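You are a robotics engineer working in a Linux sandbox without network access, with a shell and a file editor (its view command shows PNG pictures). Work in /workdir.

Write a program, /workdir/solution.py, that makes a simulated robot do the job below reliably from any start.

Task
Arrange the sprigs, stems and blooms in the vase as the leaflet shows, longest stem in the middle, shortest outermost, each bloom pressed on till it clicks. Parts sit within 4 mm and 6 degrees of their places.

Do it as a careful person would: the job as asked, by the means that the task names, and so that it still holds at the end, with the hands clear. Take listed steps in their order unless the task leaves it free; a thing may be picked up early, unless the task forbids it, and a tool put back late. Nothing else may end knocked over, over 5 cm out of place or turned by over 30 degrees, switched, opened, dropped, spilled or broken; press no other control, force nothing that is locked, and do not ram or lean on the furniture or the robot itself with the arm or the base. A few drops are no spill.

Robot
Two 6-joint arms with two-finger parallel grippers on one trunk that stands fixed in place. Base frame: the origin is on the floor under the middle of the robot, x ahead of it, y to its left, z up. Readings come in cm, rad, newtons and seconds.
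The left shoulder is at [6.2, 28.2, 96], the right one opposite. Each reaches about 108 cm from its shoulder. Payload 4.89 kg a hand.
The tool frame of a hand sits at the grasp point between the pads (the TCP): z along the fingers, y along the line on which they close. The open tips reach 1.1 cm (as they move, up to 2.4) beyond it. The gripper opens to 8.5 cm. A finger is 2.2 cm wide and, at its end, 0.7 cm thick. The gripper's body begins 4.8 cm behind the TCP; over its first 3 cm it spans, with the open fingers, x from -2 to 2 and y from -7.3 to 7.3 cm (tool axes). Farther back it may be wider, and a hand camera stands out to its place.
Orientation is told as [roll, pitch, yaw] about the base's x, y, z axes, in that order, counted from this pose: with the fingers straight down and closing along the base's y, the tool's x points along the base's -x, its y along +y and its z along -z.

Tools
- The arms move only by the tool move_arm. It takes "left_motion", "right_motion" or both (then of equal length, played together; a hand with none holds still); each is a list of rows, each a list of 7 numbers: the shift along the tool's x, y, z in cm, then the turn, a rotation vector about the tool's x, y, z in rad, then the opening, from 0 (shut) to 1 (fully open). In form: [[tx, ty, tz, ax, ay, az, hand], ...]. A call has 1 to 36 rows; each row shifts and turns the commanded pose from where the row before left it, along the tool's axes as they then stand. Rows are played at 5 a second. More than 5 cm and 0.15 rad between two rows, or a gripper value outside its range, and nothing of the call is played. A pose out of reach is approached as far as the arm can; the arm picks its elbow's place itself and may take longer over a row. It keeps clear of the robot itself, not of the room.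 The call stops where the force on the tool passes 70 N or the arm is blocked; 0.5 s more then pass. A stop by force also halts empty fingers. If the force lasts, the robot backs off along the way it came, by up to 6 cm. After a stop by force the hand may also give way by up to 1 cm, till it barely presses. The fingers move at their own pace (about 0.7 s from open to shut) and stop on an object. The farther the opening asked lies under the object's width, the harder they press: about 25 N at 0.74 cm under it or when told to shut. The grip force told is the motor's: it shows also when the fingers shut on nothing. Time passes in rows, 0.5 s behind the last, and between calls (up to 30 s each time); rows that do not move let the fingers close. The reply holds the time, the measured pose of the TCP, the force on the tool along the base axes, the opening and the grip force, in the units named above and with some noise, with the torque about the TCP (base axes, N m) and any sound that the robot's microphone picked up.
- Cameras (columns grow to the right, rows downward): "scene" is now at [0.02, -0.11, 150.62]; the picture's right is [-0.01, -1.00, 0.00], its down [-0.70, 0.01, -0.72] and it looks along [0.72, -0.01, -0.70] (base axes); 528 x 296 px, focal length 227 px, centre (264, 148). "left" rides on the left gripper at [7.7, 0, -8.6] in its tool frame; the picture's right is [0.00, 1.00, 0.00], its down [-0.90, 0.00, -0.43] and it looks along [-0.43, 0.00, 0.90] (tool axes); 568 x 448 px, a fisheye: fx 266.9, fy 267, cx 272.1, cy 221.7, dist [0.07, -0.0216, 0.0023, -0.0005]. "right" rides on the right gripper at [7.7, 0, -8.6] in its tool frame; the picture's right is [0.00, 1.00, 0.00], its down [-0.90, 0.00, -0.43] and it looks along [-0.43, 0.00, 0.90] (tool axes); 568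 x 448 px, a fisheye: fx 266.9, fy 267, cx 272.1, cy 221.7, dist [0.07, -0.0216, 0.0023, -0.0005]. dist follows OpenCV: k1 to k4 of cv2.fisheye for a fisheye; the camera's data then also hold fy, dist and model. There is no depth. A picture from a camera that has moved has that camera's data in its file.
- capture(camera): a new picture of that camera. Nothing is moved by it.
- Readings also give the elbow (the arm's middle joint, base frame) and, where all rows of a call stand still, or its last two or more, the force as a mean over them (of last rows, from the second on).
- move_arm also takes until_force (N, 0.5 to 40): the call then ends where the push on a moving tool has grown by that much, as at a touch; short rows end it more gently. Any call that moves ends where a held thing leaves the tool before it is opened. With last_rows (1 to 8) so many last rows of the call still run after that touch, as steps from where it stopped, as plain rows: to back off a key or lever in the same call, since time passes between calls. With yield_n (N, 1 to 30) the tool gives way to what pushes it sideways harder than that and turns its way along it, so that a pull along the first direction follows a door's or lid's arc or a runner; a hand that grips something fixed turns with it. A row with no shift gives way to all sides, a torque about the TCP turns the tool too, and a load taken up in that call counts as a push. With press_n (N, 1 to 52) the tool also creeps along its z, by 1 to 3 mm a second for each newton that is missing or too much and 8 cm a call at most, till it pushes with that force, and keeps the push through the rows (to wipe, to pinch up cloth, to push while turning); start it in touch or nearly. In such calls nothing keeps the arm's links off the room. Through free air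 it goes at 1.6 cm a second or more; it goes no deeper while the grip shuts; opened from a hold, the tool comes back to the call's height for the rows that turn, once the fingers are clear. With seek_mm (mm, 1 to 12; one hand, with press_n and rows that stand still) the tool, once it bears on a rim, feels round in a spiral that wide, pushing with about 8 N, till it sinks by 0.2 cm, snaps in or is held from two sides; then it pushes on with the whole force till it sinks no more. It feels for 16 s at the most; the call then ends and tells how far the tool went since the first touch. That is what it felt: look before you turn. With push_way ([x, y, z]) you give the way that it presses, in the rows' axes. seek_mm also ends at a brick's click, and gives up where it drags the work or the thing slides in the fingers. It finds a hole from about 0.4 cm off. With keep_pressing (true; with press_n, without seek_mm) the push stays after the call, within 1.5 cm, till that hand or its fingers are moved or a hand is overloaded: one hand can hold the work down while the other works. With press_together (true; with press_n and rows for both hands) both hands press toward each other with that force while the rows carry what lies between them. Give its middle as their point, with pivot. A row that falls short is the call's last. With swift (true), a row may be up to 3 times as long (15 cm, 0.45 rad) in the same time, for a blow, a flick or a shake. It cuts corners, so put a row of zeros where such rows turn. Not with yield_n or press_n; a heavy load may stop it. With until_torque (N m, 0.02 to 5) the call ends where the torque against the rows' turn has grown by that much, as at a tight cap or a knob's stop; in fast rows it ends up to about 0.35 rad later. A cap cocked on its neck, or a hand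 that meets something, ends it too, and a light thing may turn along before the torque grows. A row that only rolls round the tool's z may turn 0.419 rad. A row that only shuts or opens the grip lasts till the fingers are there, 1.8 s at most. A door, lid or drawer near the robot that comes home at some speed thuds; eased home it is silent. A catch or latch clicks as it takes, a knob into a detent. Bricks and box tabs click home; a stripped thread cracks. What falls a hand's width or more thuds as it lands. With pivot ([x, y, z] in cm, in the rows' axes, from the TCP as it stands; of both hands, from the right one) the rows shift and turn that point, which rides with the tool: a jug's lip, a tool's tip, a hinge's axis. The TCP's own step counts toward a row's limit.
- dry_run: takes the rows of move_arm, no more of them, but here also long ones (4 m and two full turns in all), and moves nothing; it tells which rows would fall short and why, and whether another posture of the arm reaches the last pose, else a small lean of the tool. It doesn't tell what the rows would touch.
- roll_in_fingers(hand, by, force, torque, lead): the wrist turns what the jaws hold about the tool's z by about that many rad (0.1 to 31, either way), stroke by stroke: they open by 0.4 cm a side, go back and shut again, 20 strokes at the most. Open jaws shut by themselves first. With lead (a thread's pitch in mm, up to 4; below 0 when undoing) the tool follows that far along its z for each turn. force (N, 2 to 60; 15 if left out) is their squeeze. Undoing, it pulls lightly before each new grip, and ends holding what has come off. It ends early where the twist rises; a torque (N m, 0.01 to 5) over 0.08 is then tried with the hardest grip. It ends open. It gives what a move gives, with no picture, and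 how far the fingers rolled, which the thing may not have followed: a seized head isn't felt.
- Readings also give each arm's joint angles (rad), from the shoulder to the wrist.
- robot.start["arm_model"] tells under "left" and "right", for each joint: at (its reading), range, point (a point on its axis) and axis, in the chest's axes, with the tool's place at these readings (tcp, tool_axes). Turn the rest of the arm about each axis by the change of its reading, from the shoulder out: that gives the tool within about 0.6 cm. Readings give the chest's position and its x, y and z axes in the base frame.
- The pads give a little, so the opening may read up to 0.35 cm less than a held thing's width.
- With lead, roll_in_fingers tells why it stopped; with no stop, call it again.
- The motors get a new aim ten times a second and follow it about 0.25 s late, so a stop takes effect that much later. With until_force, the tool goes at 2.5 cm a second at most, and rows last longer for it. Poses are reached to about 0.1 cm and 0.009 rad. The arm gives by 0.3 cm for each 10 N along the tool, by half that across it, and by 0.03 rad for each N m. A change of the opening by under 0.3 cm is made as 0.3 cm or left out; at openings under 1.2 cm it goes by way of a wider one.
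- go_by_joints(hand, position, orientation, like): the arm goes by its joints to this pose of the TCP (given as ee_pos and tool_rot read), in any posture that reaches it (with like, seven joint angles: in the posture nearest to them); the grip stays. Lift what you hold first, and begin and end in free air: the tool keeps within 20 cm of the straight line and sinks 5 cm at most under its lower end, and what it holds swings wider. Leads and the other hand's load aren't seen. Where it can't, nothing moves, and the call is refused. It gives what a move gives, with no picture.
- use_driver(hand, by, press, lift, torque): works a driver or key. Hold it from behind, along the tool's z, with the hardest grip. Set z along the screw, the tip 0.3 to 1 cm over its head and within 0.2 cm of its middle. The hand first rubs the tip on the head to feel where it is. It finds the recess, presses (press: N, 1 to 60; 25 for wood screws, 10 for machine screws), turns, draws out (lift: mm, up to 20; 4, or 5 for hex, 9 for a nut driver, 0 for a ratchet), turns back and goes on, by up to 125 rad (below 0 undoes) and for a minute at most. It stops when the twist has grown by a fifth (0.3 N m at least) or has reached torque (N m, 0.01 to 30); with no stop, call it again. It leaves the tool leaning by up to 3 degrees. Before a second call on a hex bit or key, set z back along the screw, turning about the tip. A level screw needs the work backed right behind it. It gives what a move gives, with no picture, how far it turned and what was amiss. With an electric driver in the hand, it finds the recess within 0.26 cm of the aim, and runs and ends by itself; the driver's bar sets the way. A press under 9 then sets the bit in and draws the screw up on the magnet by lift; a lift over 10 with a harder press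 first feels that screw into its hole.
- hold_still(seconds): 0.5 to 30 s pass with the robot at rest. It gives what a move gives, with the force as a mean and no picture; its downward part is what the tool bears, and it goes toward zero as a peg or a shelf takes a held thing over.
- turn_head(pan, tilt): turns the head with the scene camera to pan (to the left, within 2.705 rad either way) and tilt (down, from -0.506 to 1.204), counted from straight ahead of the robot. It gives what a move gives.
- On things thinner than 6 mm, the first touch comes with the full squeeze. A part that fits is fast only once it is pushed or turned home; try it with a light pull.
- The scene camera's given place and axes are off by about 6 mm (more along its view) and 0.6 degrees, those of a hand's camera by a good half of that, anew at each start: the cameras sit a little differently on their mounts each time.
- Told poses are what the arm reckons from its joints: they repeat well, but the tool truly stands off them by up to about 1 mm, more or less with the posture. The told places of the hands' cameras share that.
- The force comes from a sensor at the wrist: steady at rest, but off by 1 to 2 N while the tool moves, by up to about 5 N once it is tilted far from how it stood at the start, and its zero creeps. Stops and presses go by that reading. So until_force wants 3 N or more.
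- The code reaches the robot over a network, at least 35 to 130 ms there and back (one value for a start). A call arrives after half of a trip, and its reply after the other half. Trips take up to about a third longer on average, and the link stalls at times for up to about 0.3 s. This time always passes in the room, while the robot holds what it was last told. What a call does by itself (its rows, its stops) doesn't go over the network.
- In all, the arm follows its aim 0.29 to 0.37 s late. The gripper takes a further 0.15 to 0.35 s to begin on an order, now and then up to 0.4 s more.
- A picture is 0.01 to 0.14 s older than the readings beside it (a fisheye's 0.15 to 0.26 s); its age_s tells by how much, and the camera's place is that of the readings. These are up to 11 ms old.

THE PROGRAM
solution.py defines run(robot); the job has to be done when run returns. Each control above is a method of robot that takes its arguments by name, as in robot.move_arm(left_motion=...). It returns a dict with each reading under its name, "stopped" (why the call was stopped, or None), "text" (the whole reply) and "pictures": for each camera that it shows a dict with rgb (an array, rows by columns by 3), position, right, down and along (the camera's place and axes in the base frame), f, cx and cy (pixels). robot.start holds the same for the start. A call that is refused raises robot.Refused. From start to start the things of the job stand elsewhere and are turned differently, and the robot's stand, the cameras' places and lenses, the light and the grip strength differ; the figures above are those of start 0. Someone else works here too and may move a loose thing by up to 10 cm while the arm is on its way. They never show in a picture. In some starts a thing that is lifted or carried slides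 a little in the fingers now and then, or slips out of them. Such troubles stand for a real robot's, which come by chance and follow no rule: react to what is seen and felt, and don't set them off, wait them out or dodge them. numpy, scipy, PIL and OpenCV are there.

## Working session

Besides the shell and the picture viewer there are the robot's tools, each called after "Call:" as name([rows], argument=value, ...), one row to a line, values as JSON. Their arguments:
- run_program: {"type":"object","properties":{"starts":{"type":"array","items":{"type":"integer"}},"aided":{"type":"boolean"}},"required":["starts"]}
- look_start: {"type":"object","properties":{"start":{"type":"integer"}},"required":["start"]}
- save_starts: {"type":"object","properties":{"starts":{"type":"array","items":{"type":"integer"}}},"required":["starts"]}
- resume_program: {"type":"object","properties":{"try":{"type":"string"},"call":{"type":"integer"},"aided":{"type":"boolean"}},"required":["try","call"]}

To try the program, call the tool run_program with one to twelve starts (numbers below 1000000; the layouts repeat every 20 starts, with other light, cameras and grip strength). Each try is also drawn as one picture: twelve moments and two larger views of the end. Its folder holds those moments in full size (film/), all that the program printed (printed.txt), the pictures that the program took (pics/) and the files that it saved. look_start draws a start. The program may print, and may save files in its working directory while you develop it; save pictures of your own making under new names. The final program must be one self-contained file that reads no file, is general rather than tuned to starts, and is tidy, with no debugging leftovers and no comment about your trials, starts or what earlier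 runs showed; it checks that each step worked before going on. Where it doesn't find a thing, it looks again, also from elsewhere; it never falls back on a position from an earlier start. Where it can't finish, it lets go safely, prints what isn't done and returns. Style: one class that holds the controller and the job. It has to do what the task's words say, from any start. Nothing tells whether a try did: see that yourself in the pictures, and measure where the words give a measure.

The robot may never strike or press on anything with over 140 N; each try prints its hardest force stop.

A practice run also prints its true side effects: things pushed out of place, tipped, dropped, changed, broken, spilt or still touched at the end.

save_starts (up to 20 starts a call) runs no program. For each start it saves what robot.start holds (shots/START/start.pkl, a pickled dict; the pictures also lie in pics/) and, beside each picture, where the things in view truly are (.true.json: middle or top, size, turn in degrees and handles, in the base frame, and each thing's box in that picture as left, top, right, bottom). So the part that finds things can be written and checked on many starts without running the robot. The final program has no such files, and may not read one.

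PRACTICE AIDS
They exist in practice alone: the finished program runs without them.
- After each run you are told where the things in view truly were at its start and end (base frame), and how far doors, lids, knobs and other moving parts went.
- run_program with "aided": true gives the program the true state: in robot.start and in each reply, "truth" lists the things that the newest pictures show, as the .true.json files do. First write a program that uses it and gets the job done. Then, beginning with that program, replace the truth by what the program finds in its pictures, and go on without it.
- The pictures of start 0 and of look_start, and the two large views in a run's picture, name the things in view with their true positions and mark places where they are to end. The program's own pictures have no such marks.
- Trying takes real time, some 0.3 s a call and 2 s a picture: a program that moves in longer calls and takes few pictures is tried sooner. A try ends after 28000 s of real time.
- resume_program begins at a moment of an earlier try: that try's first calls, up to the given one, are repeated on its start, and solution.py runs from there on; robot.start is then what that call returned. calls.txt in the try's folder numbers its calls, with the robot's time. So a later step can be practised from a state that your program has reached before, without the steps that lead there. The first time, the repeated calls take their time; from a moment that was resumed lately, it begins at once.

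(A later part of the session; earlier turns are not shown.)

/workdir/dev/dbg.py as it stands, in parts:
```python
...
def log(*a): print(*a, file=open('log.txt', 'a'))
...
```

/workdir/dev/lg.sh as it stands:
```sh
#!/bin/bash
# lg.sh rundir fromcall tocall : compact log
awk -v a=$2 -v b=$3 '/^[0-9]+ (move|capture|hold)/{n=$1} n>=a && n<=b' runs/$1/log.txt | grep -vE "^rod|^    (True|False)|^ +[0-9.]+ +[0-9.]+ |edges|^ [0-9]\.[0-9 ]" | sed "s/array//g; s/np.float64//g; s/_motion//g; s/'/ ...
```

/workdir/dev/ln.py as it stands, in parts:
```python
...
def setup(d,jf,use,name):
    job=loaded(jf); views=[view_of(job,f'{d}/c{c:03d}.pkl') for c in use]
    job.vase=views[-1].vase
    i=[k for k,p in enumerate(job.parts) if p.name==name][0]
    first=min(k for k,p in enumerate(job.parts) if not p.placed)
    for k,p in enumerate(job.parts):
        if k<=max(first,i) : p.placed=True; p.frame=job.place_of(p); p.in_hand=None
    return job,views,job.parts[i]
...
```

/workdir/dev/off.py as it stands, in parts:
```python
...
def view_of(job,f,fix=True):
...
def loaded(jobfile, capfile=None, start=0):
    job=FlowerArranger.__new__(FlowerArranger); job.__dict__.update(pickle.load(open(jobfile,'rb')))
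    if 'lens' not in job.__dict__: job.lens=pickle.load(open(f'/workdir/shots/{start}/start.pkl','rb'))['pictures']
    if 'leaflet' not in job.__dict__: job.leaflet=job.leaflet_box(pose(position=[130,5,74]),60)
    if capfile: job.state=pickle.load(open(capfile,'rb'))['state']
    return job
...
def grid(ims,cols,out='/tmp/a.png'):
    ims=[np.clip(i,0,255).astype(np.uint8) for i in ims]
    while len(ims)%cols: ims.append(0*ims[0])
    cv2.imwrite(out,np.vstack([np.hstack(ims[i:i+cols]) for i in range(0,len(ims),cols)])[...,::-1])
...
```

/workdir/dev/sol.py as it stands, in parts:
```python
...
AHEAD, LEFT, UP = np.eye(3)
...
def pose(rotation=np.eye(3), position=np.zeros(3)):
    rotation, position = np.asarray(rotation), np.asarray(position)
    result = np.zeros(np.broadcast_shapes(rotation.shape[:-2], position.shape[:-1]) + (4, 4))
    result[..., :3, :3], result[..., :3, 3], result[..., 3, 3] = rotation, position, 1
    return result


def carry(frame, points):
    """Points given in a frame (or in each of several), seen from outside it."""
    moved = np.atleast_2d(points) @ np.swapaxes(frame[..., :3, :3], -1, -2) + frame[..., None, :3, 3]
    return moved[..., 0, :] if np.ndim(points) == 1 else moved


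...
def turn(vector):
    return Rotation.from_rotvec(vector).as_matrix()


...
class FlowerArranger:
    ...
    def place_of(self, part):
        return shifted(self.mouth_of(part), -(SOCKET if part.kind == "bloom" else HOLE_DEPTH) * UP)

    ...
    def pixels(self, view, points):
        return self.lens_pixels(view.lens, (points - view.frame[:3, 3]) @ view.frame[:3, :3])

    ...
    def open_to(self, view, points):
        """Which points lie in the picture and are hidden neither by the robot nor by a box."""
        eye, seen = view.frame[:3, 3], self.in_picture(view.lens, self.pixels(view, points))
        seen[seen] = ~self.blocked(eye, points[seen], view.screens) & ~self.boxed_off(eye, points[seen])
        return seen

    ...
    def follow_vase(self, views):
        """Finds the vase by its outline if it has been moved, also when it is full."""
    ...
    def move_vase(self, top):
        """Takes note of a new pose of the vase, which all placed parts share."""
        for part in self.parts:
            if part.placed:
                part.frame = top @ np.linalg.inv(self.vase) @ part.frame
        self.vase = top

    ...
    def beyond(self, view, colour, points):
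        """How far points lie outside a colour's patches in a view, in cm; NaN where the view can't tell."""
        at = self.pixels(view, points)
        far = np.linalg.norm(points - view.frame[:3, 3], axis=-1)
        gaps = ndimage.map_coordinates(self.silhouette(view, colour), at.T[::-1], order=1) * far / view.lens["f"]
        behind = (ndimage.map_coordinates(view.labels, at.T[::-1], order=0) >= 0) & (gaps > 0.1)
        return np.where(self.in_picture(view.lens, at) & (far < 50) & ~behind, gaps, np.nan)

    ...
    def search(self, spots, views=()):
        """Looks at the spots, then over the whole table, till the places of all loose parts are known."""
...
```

```bash
cd /workdir; dev/lg.sh 024_start24 965 1000 150 | grep -v "move t" | head -70; ls runs/024_start24/job*
```

```text
965 capture right
 stem (([0.07, 0.01, 1. ]), ([-0.47, 0.22, 0.11]))
LEAN orange [-0.39 0.23 0. ] [(orange bloom, [78.2, 2.5, 94.9], -101.0, 2)] [78.64 2.52]
967 capture right
969 capture right
972 capture left
974 capture left
 INSPECT sprig 0.7272727272727273
 INSPECT sprig 0.7272727272727273
 INSPECT sprig 0.6590909090909091
 INSPECT short 0.6666666666666666
 INSPECT short 0.38461538461538464
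 INSPECT pink 0.8837209302325582
 INSPECT red 0.6216216216216216
 INSPECT medium 0.5797101449275363
 INSPECT medium 0.6617647058823529
 INSPECT yellow 1.0
 INSPECT purple 0.8888888888888888
 INSPECT long 0.8433734939759037
 INSPECT orange 1.0
STEP short 4 call 974 cpu 222
977 capture right
979 capture right
981 capture right
983 capture right
985 capture right
987 capture right
989 capture right
991 capture right
994 capture right
 found short [73.85 2.39 90.79] [-0.03 -0.02 -1. ] None
996 capture right
998 capture right
1000 capture right
 pin short [ nan 12.25]
 found short [73.89 2.34 91.14] [-0.03 -0.02 -1. ] None
runs/024_start24/job050.pkl
runs/024_start24/job075.pkl
runs/024_start24/job094.pkl
runs/024_start24/job125.pkl
runs/024_start24/job166.pkl
runs/024_start24/job210.pkl
runs/024_start24/job257.pkl
runs/024_start24/job306.pkl
runs/024_start24/job346.pkl
runs/024_start24/job378.pkl
runs/024_start24/job433.pkl
runs/024_start24/job474.pkl
runs/024_start24/job521.pkl
runs/024_start24/job974.pkl
```

```bash
cd /workdir; cat > /tmp/v7.py <<'EOF'
import sys; sys.path.insert(0,'/workdir/dev')
from ln import *
import sol
sol.log=lambda *a: print('   ',*a) if 'edges' in a[0] else None
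def test(s,caps,perturb):
    d=f'/workdir/runs/024_start{s}'
    jobs=sorted(glob.glob(d+'/job*.pkl'),key=lambda f:int(re.search(r'job(\d+)',f)[1]))
    jf=[j for j in jobs if int(re.search(r'job(\d+)',j)[1])<=caps[-1]][-1]
    job,views,bloom=setup(d,jf,caps,'orange')
    T=[t for v in views for t in v.truth if 'vase' in t['name']][0]; v0=job.vase.copy()
    job.move_vase(job.vase@pose(turn(perturb[2]*UP),[*perturb[:2],0]))
    job.follow_vase(views)
    print(s,caps,'true',T['centre'][:2],T['yaw'],'before',v0[:2,3],np.degrees(np.arctan2(v0[1,0],v0[0,0])).round(1),'found',job.vase[:2,3],np.degrees(np.arctan2(job.vase[1,0],job.vase[0,0])).round(1))
test(24,[977,979,981],(0,0,0)); test(24,[967,969,972,974],(0,0,0)); test(24,[983,985,987],(3,2,.2))
for s in (21,23,25,27,28,29,30,33,34,35,37):
    caps=[];last=None
    for l in open(f'/workdir/runs/024_start{s}/log.txt'):
        w=l.split()
        if len(w)>1 and w[1]=='capture': caps.append(int(w[0]))
        if 'INSPECT orange' in l: last=caps[-4:]
    test(s,last,(2.1,-1.3,.13))
EOF
python3 /tmp/v7.py
```

```text
       edges 0.53 [77.75  1.   80.54]
24 [977, 979, 981] true [77.9, 1.0] 11.0 before [78.85  0.73] 6.7 found [77.75  1.  ] 11.7
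       edges 0.55 [77.75  1.   80.54]
24 [967, 969, 972, 974] true [77.9, 1.0] 11.0 before [78.85  0.73] 6.7 found [77.75  1.  ] 11.7
       edges 0.49 [77.75  1.   80.54]
24 [983, 985, 987] true [77.9, 1.0] 11.0 before [78.85  0.73] 6.7 found [77.75  1.  ] 11.1
       edges 0.52 [85.75  9.5  80.47]
21 [859, 861, 864, 866] true [85.8, 9.7] -39.0 before [85.69  9.65] -39.0 found [85.75  9.5 ] -38.5
       edges 0.46 [85.25 10.5  80.52]
23 [874, 876, 879, 881] true [85.3, 10.5] 39.0 before [85.37 10.61] 38.7 found [85.25 10.5 ] 39.2
       edges 0.51 [74.25  1.   80.5 ]
25 [614, 616, 619, 621] true [74.3, 1.0] -165.0 before [74.38  1.01] -164.8 found [74.25  1.  ] -164.3
       edges 0.38 False
27 [580, 582, 585, 587] true [78.7, 7.2] 137.0 before [78.66  7.05] 136.8 found [78.01  9.44] 144.3
       edges 0.49 [82.5  11.25 80.52]
28 [732, 734, 737, 739] true [82.4, 11.3] -8.0 before [82.48 11.37] -8.0 found [82.5  11.25] -7.6
       edges 0.46 [77.75  4.25 80.49]
29 [447, 449, 452, 454] true [77.6, 4.2] -105.0 before [77.72  4.16] -105.1 found [77.75  4.25] -104.7
       edges 0.46 [72.25 14.   80.49]
30 [669, 671, 674, 676] true [72.3, 13.9] -154.0 before [72.26 13.95] -154.1 found [72.25 14.  ] -153.7
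       edges 0.49 [73.    5.   80.44]
33 [740, 742, 745, 747] true [72.8, 5.2] 171.0 before [72.91  5.13] 170.7 found [73.  5.] 171.2
       edges 0.51 [78.25 12.5  80.5 ]
34 [816, 818, 821, 823] true [78.5, 12.7] -152.0 before [78.48 12.49] -151.3 found [78.25 12.5 ] -151.9
       edges 0.4 [84.    6.75 80.54]
35 [822, 824, 827, 829] true [84.1, 7.0] 71.0 before [83.96  7.  ] 71.3 found [84.    6.75] 71.7
       edges 0.39 [83.25 11.5  80.46]
37 [661, 663, 666, 668] true [83.2, 11.5] -41.0 before [83.28 11.52] -41.0 found [83.25 11.5 ] -40.5
```

```bash
cd /workdir; for s in 34 27 23 25 29 35 37 24; do echo "== $s"; dev/sm.sh 024_start$s | cut -c1-420 | sed 's/ | .*//'; done
```

```text
== 34

43 sprig: P1.1r A2 in LEFT@62
64 sprig: P1.8l A2 Hinf Hinf Hinf Hinf Hinf Hinf Hinf Hinf LAY P11.0r Hinf HO THUD@102 LEFT@102 LOST@104 P3.1l A2 in
162 sprig: P0.0l P1.3l LAY P10.9r moved-sprig@182 P12.6l Hinf HO Hinf HO Hinf HO Hinf HO Hinf HO Hinf HO Hinf HO Hinf HO Hinf HO LAY P10.8l Hinf HO Hinf HO Hinf HO Hinf HO Hinf HO Hinf HO Hinf HO Hinf HO Hinf HO LAY P6.5l Hinf HO A2 in LEFT@431
433 short: P2.9l Hinf HO A2 in
464 short: P2.5l Hinf HO A2 in
496 pink: P1.1r A2x A4 0.59 L0.21
525 red: P0.3r A2 0.65 L0.09
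550 medium: P3.3l Hinf HO A2 in
583 medium: P2.7l Hinf HO A2 in F0.4
625 yellow: P1.2l A2 0.39 L0.68 n L0.31 n L0.21
675 purple: P0.6l A2x A4 0.49 L0.81 n L0.07
715 long: P3.1l Hinf HO A2 in
747 orange: P0.6r A2 0.42 L0.77 n L0.29 n L0.09
== 27

43 sprig: P1.2r A2 in
62 sprig: P1.3r A2 Hinf Hinf Hinf Hinf Hinf Hinf Hinf Hinf LAY P7.9r A2 in LEFT@107
109 sprig: P1.8l A2 in
130 short: P2.6l Hinf HO A2 in
165 short: P2.4l Hinf HO A2 in
197 pink: P0.7r A2 0.53 L0.59 n L0.19
234 red: P0.3r A2 0.46 L0.43 n L0.16
275 medium: P3.3l Hinf HO A2 in
309 medium: P3.1l Hinf HO A2 in F0.4
349 yellow: P0.3l A2 0.59 L0.30 n L0.19
384 purple: P0.4r A2 0.52 L0.38 n L0.33 n L0.06
437 long: P3.1l A2 in
458 orange: P0.6l A2 0.6 L0.18
== 23

43 sprig: P1.2r A2 in LEFT@62
64 sprig: P3.5r Hinf HO A2 in
94 sprig: P0.0l P3.3r LAY P6.5l A2 in
144 short: P2.5l Hinf HO A2 in
176 short: P3.1l Hinf HO A2 in
207 pink: P0.5r A2 0.58 L0.37 n L0.08
250 red: P0.6l A2 0.63 L0.40 n TIP L0.18
295 medium: P2.7l Hinf HO A2 in F0.0
336 medium: P3.3l Hinf HO A2 in
366 yellow: P0.3l A2 -0.03 -0.04 -0.03 -0.06 0.57 L0.77 n L0.08
421 purple: P1.0l A2 A4 A2x A4 -0.15 -0.15 0.46 L0.56 n L0.64 n L0.58 n L0.58 n L0.16
519 long: P3.3l Hinf HO A2 in
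551 orange: P0.6l LEFT@559 LOST@559 P5.3r Hinf HO Hinf HO A2 A4 0.5 L0.24
== 25

43 sprig: P1.2r A2 in
63 sprig: P7.1r Hinf HO A2 in
94 sprig: P4.7r A2 in
117 short: P2.7l Hinf HO A2 in
152 short: P2.5l Hinf HO A2 in
186 pink: P0.7r A2 0.57 L0.28 n L0.13
226 red: P0.8l moved-red@229 P1.1r A2 0.61 L0.28
267 medium: P2.9l Hinf HO A2 in
298 medium: P2.7l Hinf HO A2 in F0.4
339 yellow: P1.5l A2x A4 0.58 L0.13
370 purple: P0.3r A2 0.55 L0.31 n L0.33 n L0.30 n L0.49 n L0.13
455 long: P2.8l Hinf HO A2 in F0.8
495 orange: P1.4r A2 A4 0.43 L0.18
== 29

43 sprig: P1.2r A2 in
62 sprig: P1.6l A2 in
86 sprig: P0.0l P1.2r LAY P9.2r A2 in
126 short: P2.4l A2 in
146 short: P2.5l Hinf HO A2 in
179 pink: P0.7r A2 0.55 L0.05
204 red: P0.3r A2 0.63 L0.11
229 medium: P3.3l Hinf HO A2 in
261 medium: P2.9l Hinf HO A2 in F0.4
303 yellow: P0.3l A2 0.54 L0.04
330 purple: P0.3r A2 0.55 L0.07
359 long: P3.3l Hinf HO A2 in F0.8
400 orange: P0.6l A2 0.52 L0.06
== 35

43 sprig: P1.2r A2 in
65 sprig: P1.3r A2 in
85 sprig: P6.1l A2 in LEFT@106
108 short: P2.6l Hinf HO A2 in
138 short: P3.0l Hinf HO A2 in
169 pink: P0.3r A2 0.48 L0.27
195 red: P0.7l A2 0.57 L0.35 n L0.08
231 medium: P3.1l Hinf HO A2 in
261 medium: P3.7l Hinf HO A2 in
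293 yellow: P1.4r A2 0.45 NOCLICK PUSH0.4 L0.57 n L0.25
345 purple: P1.0l A2 0.61 L0.40 n L0.13
385 long: P3.5l Hinf HO A2 A4 in F0.0
429 orange: P0.6r A2x A4 0.58 L0.62 n TIP L0.15
== 37

43 sprig: P1.2r A2 in
63 sprig: P10.6r P7.8r A2 in
95 sprig: P0.0l P2.4l LAY P7.1l A2 in
135 short: P2.7l Hinf HO A2 in
165 short: P2.8l Hinf HO A2 in
196 pink: P0.7r A2 0.43 L0.38 n L0.22
238 red: P0.6l A2 0.59 L0.56 n TIP L0.06
284 medium: P4.0l Hinf HO A2 in
319 medium: P4.1l Hinf HO A2 in
352 yellow: P0.6l A2 0.49 NOCLICK PUSH0.3 L0.81 n L0.66 n L0.42 n L0.22
425 purple: P1.1l A2 0.48 L0.55 n L0.09
462 long: P4.5l Hinf HO A2 in
494 orange: P1.0l A2 0.52 L0.45 n L0.54 n TIP L0.25
== 24

50 sprig: P1.1r A2 A4 in
75 sprig: P1.3r A2 in
94 sprig: P10.1r Hinf HO A2 in
125 short: P2.5l Hinf HO A2 A4 -0.1 -0.1 in
166 short: P2.7l LEFT@172 LOST@172 P2.8l Hinf HO A2 in
210 pink: P0.2r A2x A4 0.45 L0.76 n L0.06
257 red: P0.6l A2 0.53 L0.36 n TIP L0.04
306 medium: P2.7l LEFT@312 LOST@312 P2.6l A2 A4 in
346 medium: P3.2l Hinf HO A2 in
378 yellow: P0.3l A2 -0.05 -0.07 0.52 L0.39 n L0.29 n L0.16
433 purple: P0.7r A2 0.39 L0.55 n L0.16
474 long: P2.7l A2 A4 APART A2 in
521 orange: P0.6r A2 0.62 L0.09
974 short: moved-short@1485 P0.0l
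```

```bash
cd /workdir; dev/lg.sh 024_start34 64 104 210 | cut -c1-210; dev/lg.sh 024_start34 182 212 210
```

```text
64 move t 151.5 {right: 1} | r [73.86, 12.66, 84.68] [-0.01, -1.105, 0.511] F[-0.6, 0.3, 3.2] gap 1.89 0.0 
 FINISH sprig False 1.0
STEP sprig 5 call 64 cpu 34
PLAN sprig [ 91.03 -19.36 74.9 ] [-0.05 -0.04 1. ] 1.8132439162868854 left [ 89.61 -18.93 80.72] [ 0.65 -0.33 -0.68]
65 move t 157.8 {right: 17} | r [56.5, -33.57, 113.44] [-0.019, -0.199, 0.002] F[0.2, 0.6, 0.6] gap 1.89 0.1 
66 move t 162.2 {left: 18} | l [86.09, -17.11, 84.45] [0.087, -0.813, -0.588] F[-1.4, 2.6, 3.1] gap 1.97 0.1 
67 capture left
68 move t 165.4 {left: 6, until_force: 7} | l [89.56, -18.94, 80.68] [0.087, -0.813, -0.588] F[-1.5, 2.5, 2.6] gap 1.97 0.0 
69 move t 167.1 {left: 1} | l [89.58, -18.92, 80.71] [0.087, -0.813, -0.588] F[-1.2, 2.6, 2.8] gap 0.51 23.7 
70 move t 168.9 {left: 5} | l [89.65, -18.9, 85.69] [0.087, -0.813, -0.588] F[-1.2, 2.3, 1.9] gap 0.51 23.4 
HOVER left 0.7359775608907699
71 move t 172.7 {left: 14} | l [81.83, 18.51, 87.94] [-0.006, -0.782, -0.932] F[-1.5, 2.8, 2.8] gap 0.51 23.9 
72 move t 176.8 {right: 15} | r [80.67, 9.97, 89.73] [0.008, -0.83, 1.297] F[-1.1, -0.9, 2.3] gap 1.89 0.0 
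73 capture right
74 move t 183.0 {right: 24} | r [73.26, 11.28, 90.55] [1.155, -0.468, -1.337] F[-0.7, 1.2, 2.8] gap 1.89 0.0 
75 capture right
AIM 2 expected [ 0.01 -0. 1. 82.58 17.48 82.07] seen [ 0.35 -0.47 0.81 80.9 19.57 82.6 ]
 vase [ 0.09 0.08 -0.12 -0.01] 12 0.3736061804960929
HOVER left inf
HOVER left inf
HOVER left inf
HOVER left inf
HOVER left inf
HOVER left inf
HOVER left inf
HOVER left inf
LAY [((4.6), ([81.07, 0.82])), ((5.2), ([77.82, 1.82])), ((6.0), ([85.91, 7.05])), ((5.9), ([91.9 , 19.64])), ((4.6), ([89.7 , 5.17])), ((5.2), ([93.29, 4.13]))]
76 move t 199.1 {right: 15} | r [56.39, -33.61, 113.35] [-0.018, -0.199, 0.002] F[0.1, -0.1, -0.1] gap 1.89 0.1 
77 move t 203.7 {left: 18} | l [85.94, 2.53, 82.69] [0.003, -0.024, -2.559] F[0.1, 0.6, -0.1] gap 0.51 24.7 
78 move t 207.2 {left: 13, until_force: 4} | l [85.96, 2.49, 76.93] [0.005, -0.024, -2.559] F[-0.2, 0.3, 0.9] gap 0.51 23.8 STOP13
79 move t 208.7 {left: 1} | l [85.93, 2.48, 76.98] [0.002, -0.03, -2.559] F[-0.5, 0.2, 0.1] gap 1.19 0.2 
80 move t 210.5 {left: 5} | l [86.04, 2.6, 82.47] [0.002, -0.03, -2.559] F[-0.1, 0.8, -0.5] gap 1.19 0.0 
81 move t 211.7 {left: 1} | l [86.05, 2.6, 82.47] [0.002, -0.03, -2.559] F[0.0, 0.6, -0.4] gap 1.89 0.1 
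82 move t 216.3 {left: 19} | l [56.52, 33.49, 113.44] [0.019, -0.203, 0.0] F[-0.1, 0.4, 0.5] gap 1.89 0.1 
83 move t 220.0 {right: 13} | r [79.38, 2.48, 94.39] [-0.249, -0.07, 0.735] F[0.3, 1.0, 0.5] gap 1.89 0.1 
84 capture right
85 move t 223.6 {right: 13} | r [76.89, 10.74, 95.56] [0.005, -0.401, -0.792] F[0.0, 0.7, 0.2] gap 1.89 0.1 
86 capture right
87 move t 227.3 {right: 13} | r [85.25, -15.98, 86.46] [-0.01, 0.831, -1.585] F[-0.8, -0.2, 2.0] gap 1.89 0.0 
88 capture right
 found sprig [89.85 4.81 74.37] [-0.84 -0.54 0.09] (([89.93, 4.92, 74.33]), ([-0.83, -0.54, 0.1 ]), (1.0))
PLAN sprig [95.29 -5.57 74.34] [ 0.7 -0.71 0.1 ] 10.983900309563532 right [97. -8.07 76.68] [ 0.25 0.11 -0.96]
89 move t 236.8 {right: 11} | r [95.63, -8.65, 81.95] [0.262, -0.108, -0.794] F[-0.3, 0.1, 0.5] gap 1.89 0.1 
90 capture right
91 move t 239.9 {right: 6, until_force: 7} | r [97.0, -8.12, 76.75] [0.253, -0.101, -0.785] F[-0.2, 0.7, 2.3] gap 1.89 0.1 
92 move t 241.6 {right: 9, until_force: 3.3} | r [96.99, -8.12, 76.75] [0.253, -0.101, -0.785] F[0.6, 0.3, 1.3] gap 1.89 0.0 STOP5
93 move t 243.2 {right: 1} | r [96.99, -8.12, 76.78] [0.253, -0.101, -0.785] F[-0.1, 0.8, 0.9] gap 0.49 23.1 
94 move t 245.0 {right: 5} | r [97.0, -8.15, 81.77] [0.253, -0.101, -0.785] F[0.5, 0.5, 0.1] gap 0.49 23.4 
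HOVER right inf
95 move t 248.6 {right: 13} | r [75.33, 28.01, 94.41] [0.712, -0.351, 0.533] F[-0.8, -1.0, 1.3] gap 0.49 23.3 
96 move t 251.9 {left: 11} | l [73.42, 38.79, 97.62] [-1.106, -0.354, -0.03] F[-1.4, 3.4, 2.8] gap 1.89 0.2 
97 capture left
98 move t 255.5 {left: 12} | l [78.22, 30.96, 106.38] [-0.227, -0.33, -0.235] F[-0.7, 1.8, 1.6] gap 1.89 0.1 
99 capture left
 hand-over [ 0.81 0.47 0.35 72.49 28.02 91.7 ] [ 0.81 0.47 0.34 72.28 27.97 91.7 ]
100 move t 258.1 {left: 7} | l [76.73, 33.06, 100.59] [-0.323, 0.152, 0.359] F[-0.3, 1.6, 1.0] gap 1.89 0.1 
101 move t 261.1 {left: 6, until_force: 7} | l [76.53, 31.26, 95.63] [-0.318, 0.152, 0.365] F[0.0, 3.7, 5.5] gap 1.89 0.1 
102 move t 263.0 {left: 1} | l [76.74, 31.28, 95.64] [-0.319, 0.147, 0.366] F[0.1, 2.0, 2.2] gap 0.0 21.1 stopped in row 1 (left hand): the held thing left the tool; the commanded pose is now the measured one [
103 move t 264.4 {left: 1} | l [76.73, 31.28, 95.61] [-0.319, 0.147, 0.366] F[-0.5, 1.4, 0.9] gap 1.89 0.0 
104 move t 266.2 {left: 5} | l [76.8, 33.15, 100.77] [-0.319, 0.147, 0.366] F[-0.5, 1.1, 0.5] gap 1.89 0.0 
 LOST sprig 0.0
182 capture right
 moved sprig [90.99 8.91 74.14] 0.0
183 move t 500.3 {right: 7} | r [84.31, -1.4, 98.13] [0.0, -0.136, 0.778] F[-0.2, 1.3, 0.0] gap 1.89 0.0 
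184 capture right
185 move t 503.0 {right: 8} | r [80.75, 7.92, 92.42] [-0.382, -0.305, 0.236] F[0.4, 1.1, 1.0] gap 1.89 0.0 
186 capture right
187 move t 507.7 {right: 18} | r [90.27, -5.95, 92.33] [-0.378, -0.307, 2.332] F[-0.5, 0.3, 0.2] gap 1.89 0.0 
188 capture right
 found sprig [95.31 10.35 74.18] [-0.05 -0.99 0.11] (([95.26, 10.37, 74.14]), ([-0.05, -0.99, 0.11]), (1.0))
PLAN sprig [95.26 10.37 74.14] [-0.05 -0.99 0.11] 12.57517174078958 left [94.85 7.44 76.58] [ 0.13 -0.12 -0.98]
189 move t 518.5 {right: 17} | r [56.58, -33.52, 113.44] [-0.019, -0.199, 0.004] F[0.3, 0.7, 0.6] gap 1.89 0.0 
190 move t 522.3 {left: 15} | l [94.2, 8.16, 81.98] [0.129, -0.108, -1.619] F[-0.9, 1.1, 1.3] gap 1.92 0.1 
191 capture left
192 move t 525.5 {left: 6, until_force: 7} | l [94.84, 7.51, 76.64] [0.129, -0.117, -1.62] F[-0.5, 0.7, 1.7] gap 1.92 0.1 
193 move t 527.3 {left: 9, until_force: 3.3} | l [94.84, 7.49, 76.64] [0.129, -0.117, -1.62] F[-0.6, 0.7, 2.6] gap 1.92 0.1 STOP6
194 move t 528.7 {left: 1} | l [94.84, 7.5, 76.64] [0.129, -0.117, -1.62] F[-0.8, 0.6, 1.6] gap 0.51 23.3 
195 move t 530.5 {left: 5} | l [94.85, 7.49, 81.57] [0.129, -0.117, -1.62] F[-0.7, 1.0, 0.5] gap 0.51 22.9 
HOVER left inf
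196 move t 533.9 {left: 12} | l [77.38, -12.94, 89.96] [-0.757, -0.127, -0.448] F[-1.3, 2.5, 1.4] gap 0.51 23.8 
197 move t 536.8 {right: 9} | r [81.6, -18.8, 100.22] [0.379, -0.169, -0.031] F[-0.4, 0.5, 0.5] gap 1.89 0.1 
198 capture right
199 move t 541.0 {right: 15} | r [69.9, -21.42, 90.2] [0.019, -1.361, 0.765] F[-0.9, 0.3, 3.4] gap 1.89 0.0 
200 capture right
 hand-over [ 0.89 -0.43 0.13 74.1 -13.02 87.99] [ 0.89 -0.44 0.12 73.73 -12.94 88.07]
201 move t 546.7 {right: 21} | r [80.25, -18.22, 95.37] [0.309, 0.386, -0.307] F[-0.5, -0.2, 0.4] gap 1.89 0.1 
202 move t 549.7 {right: 6, until_force: 7} | r [79.01, -16.2, 90.69] [0.311, 0.383, -0.309] F[2.4, -1.9, 3.4] gap 1.89 0.1 
203 move t 551.3 {right: 1} | r [79.06, -16.25, 90.66] [0.319, 0.38, -0.309] F[4.4, -3.1, 1.7] gap 1.05 25.9 
204 move t 552.7 {right: 1} | r [79.0, -16.23, 90.58] [0.316, 0.38, -0.307] F[2.3, -2.5, 2.0] gap 1.89 0.0 
205 move t 554.5 {right: 5} | r [80.24, -18.33, 95.36] [0.316, 0.382, -0.305] F[-0.6, -0.2, 0.4] gap 1.89 0.0 
HOVER left inf
206 move t 557.2 {right: 9} | r [56.64, -33.65, 113.5] [-0.02, -0.195, 0.002] F[0.5, 0.6, 0.0] gap 1.89 0.1 
207 move t 559.0 {left: 5} | l [83.03, -20.0, 86.63] [-0.653, -0.251, -0.251] F[-1.3, 3.0, 1.9] gap 0.51 23.9 
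208 move t 565.7 {right: 28} | r [78.26, -28.72, 87.62] [-1.752, -0.527, -2.82] F[-2.1, -0.9, 4.7] gap 1.89 0.0 
209 capture right
210 move t 570.4 {right: 18} | r [82.8, -30.17, 82.93] [-0.011, 0.911, -1.586] F[-1.3, -0.1, 1.5] gap 1.89 0.0 
211 capture right
 hand-over [ 0.94 -0.25 0.23 79.77 -20.61 84.19] [ 0.93 -0.27 0.24 80. -20.53 84.29]
212 move t 574.9 {right: 16} | r [86.23, -24.93, 92.02] [0.4, 0.244, -0.08] F[-0.5, -0.3, 0.5] gap 1.89 0.1 
```

```bash
cd /workdir; cat > /tmp/v8.py <<'EOF'
import sys; sys.path.insert(0,'/workdir/dev')
from ln import *
ims=[]
for s in (23,35,34,27,25,30):
    d=f'/workdir/runs/024_start{s}'
    jobs=sorted(glob.glob(d+'/job*.pkl'),key=lambda f:int(re.search(r'job(\d+)',f)[1]))
    for l in open(d+'/log.txt'):
        w=l.split()
        if len(w)>1 and w[1]=='capture': c=int(w[0])
        if w and w[0]=='STEP': hole=int(w[2])
        if w and w[0]=='FINISH' and float(w[3])<.5:
            jf=[j for j in jobs if int(re.search(r'job(\d+)',j)[1])<=c][-1]
            job=loaded(jf); v=view_of(job,f'{d}/c{c:03d}.pkl'); job.vase=v.vase
            part=[p for p in job.parts if p.hole==hole and p.kind!='bloom'][0]
            im=v.rgb.clip(0,255).astype(np.uint8).copy()
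            P=carry(job.place_of(part),np.outer(np.arange(.4,part.length-1.2,.5),UP)); o=job.open_to(v,P); g=job.beyond(v,'green',P)
            for p,a,b in zip(job.pixels(v,P),o,g): cv2.circle(im,tuple((p+.5).astype(int)),1,(255,0,255) if a and np.isfinite(b) else (255,255,0),-1)
            print(s,c,w,g[o]); ims.append(im)
grid(ims,3)
EOF
python3 /tmp/v8.py
```

```text
34 615 ['FINISH', 'medium', 'False', '0.38461538461538464'] [  nan   nan  3.36  3.31  3.01  2.71  2.41  2.12  1.82  1.52   nan   nan   nan   nan  0.07 -0.02 -0.08 -0.08 -0.07]
27 339 ['FINISH', 'medium', 'False', '0.36363636363636365'] [  nan   nan   nan   nan  3.37  3.07  2.77  2.46  2.16  1.86  1.56   nan   nan   nan   nan  0.06 -0.18 -0.17 -0.17]
25 329 ['FINISH', 'medium', 'False', '0.36363636363636365'] [ nan  nan  nan  nan 3.43 3.13 2.82 2.52 2.21 1.9  1.6   nan  nan  nan  nan 0.27 0.22 0.23 0.24]
30 308 ['FINISH', 'medium', 'False', '0.3333333333333333'] [  nan   nan   nan  3.47  3.19  2.88  2.58  2.28  1.97  1.67  1.37   nan   nan   nan   nan -0.01 -0.18 -0.17 -0.17]
```

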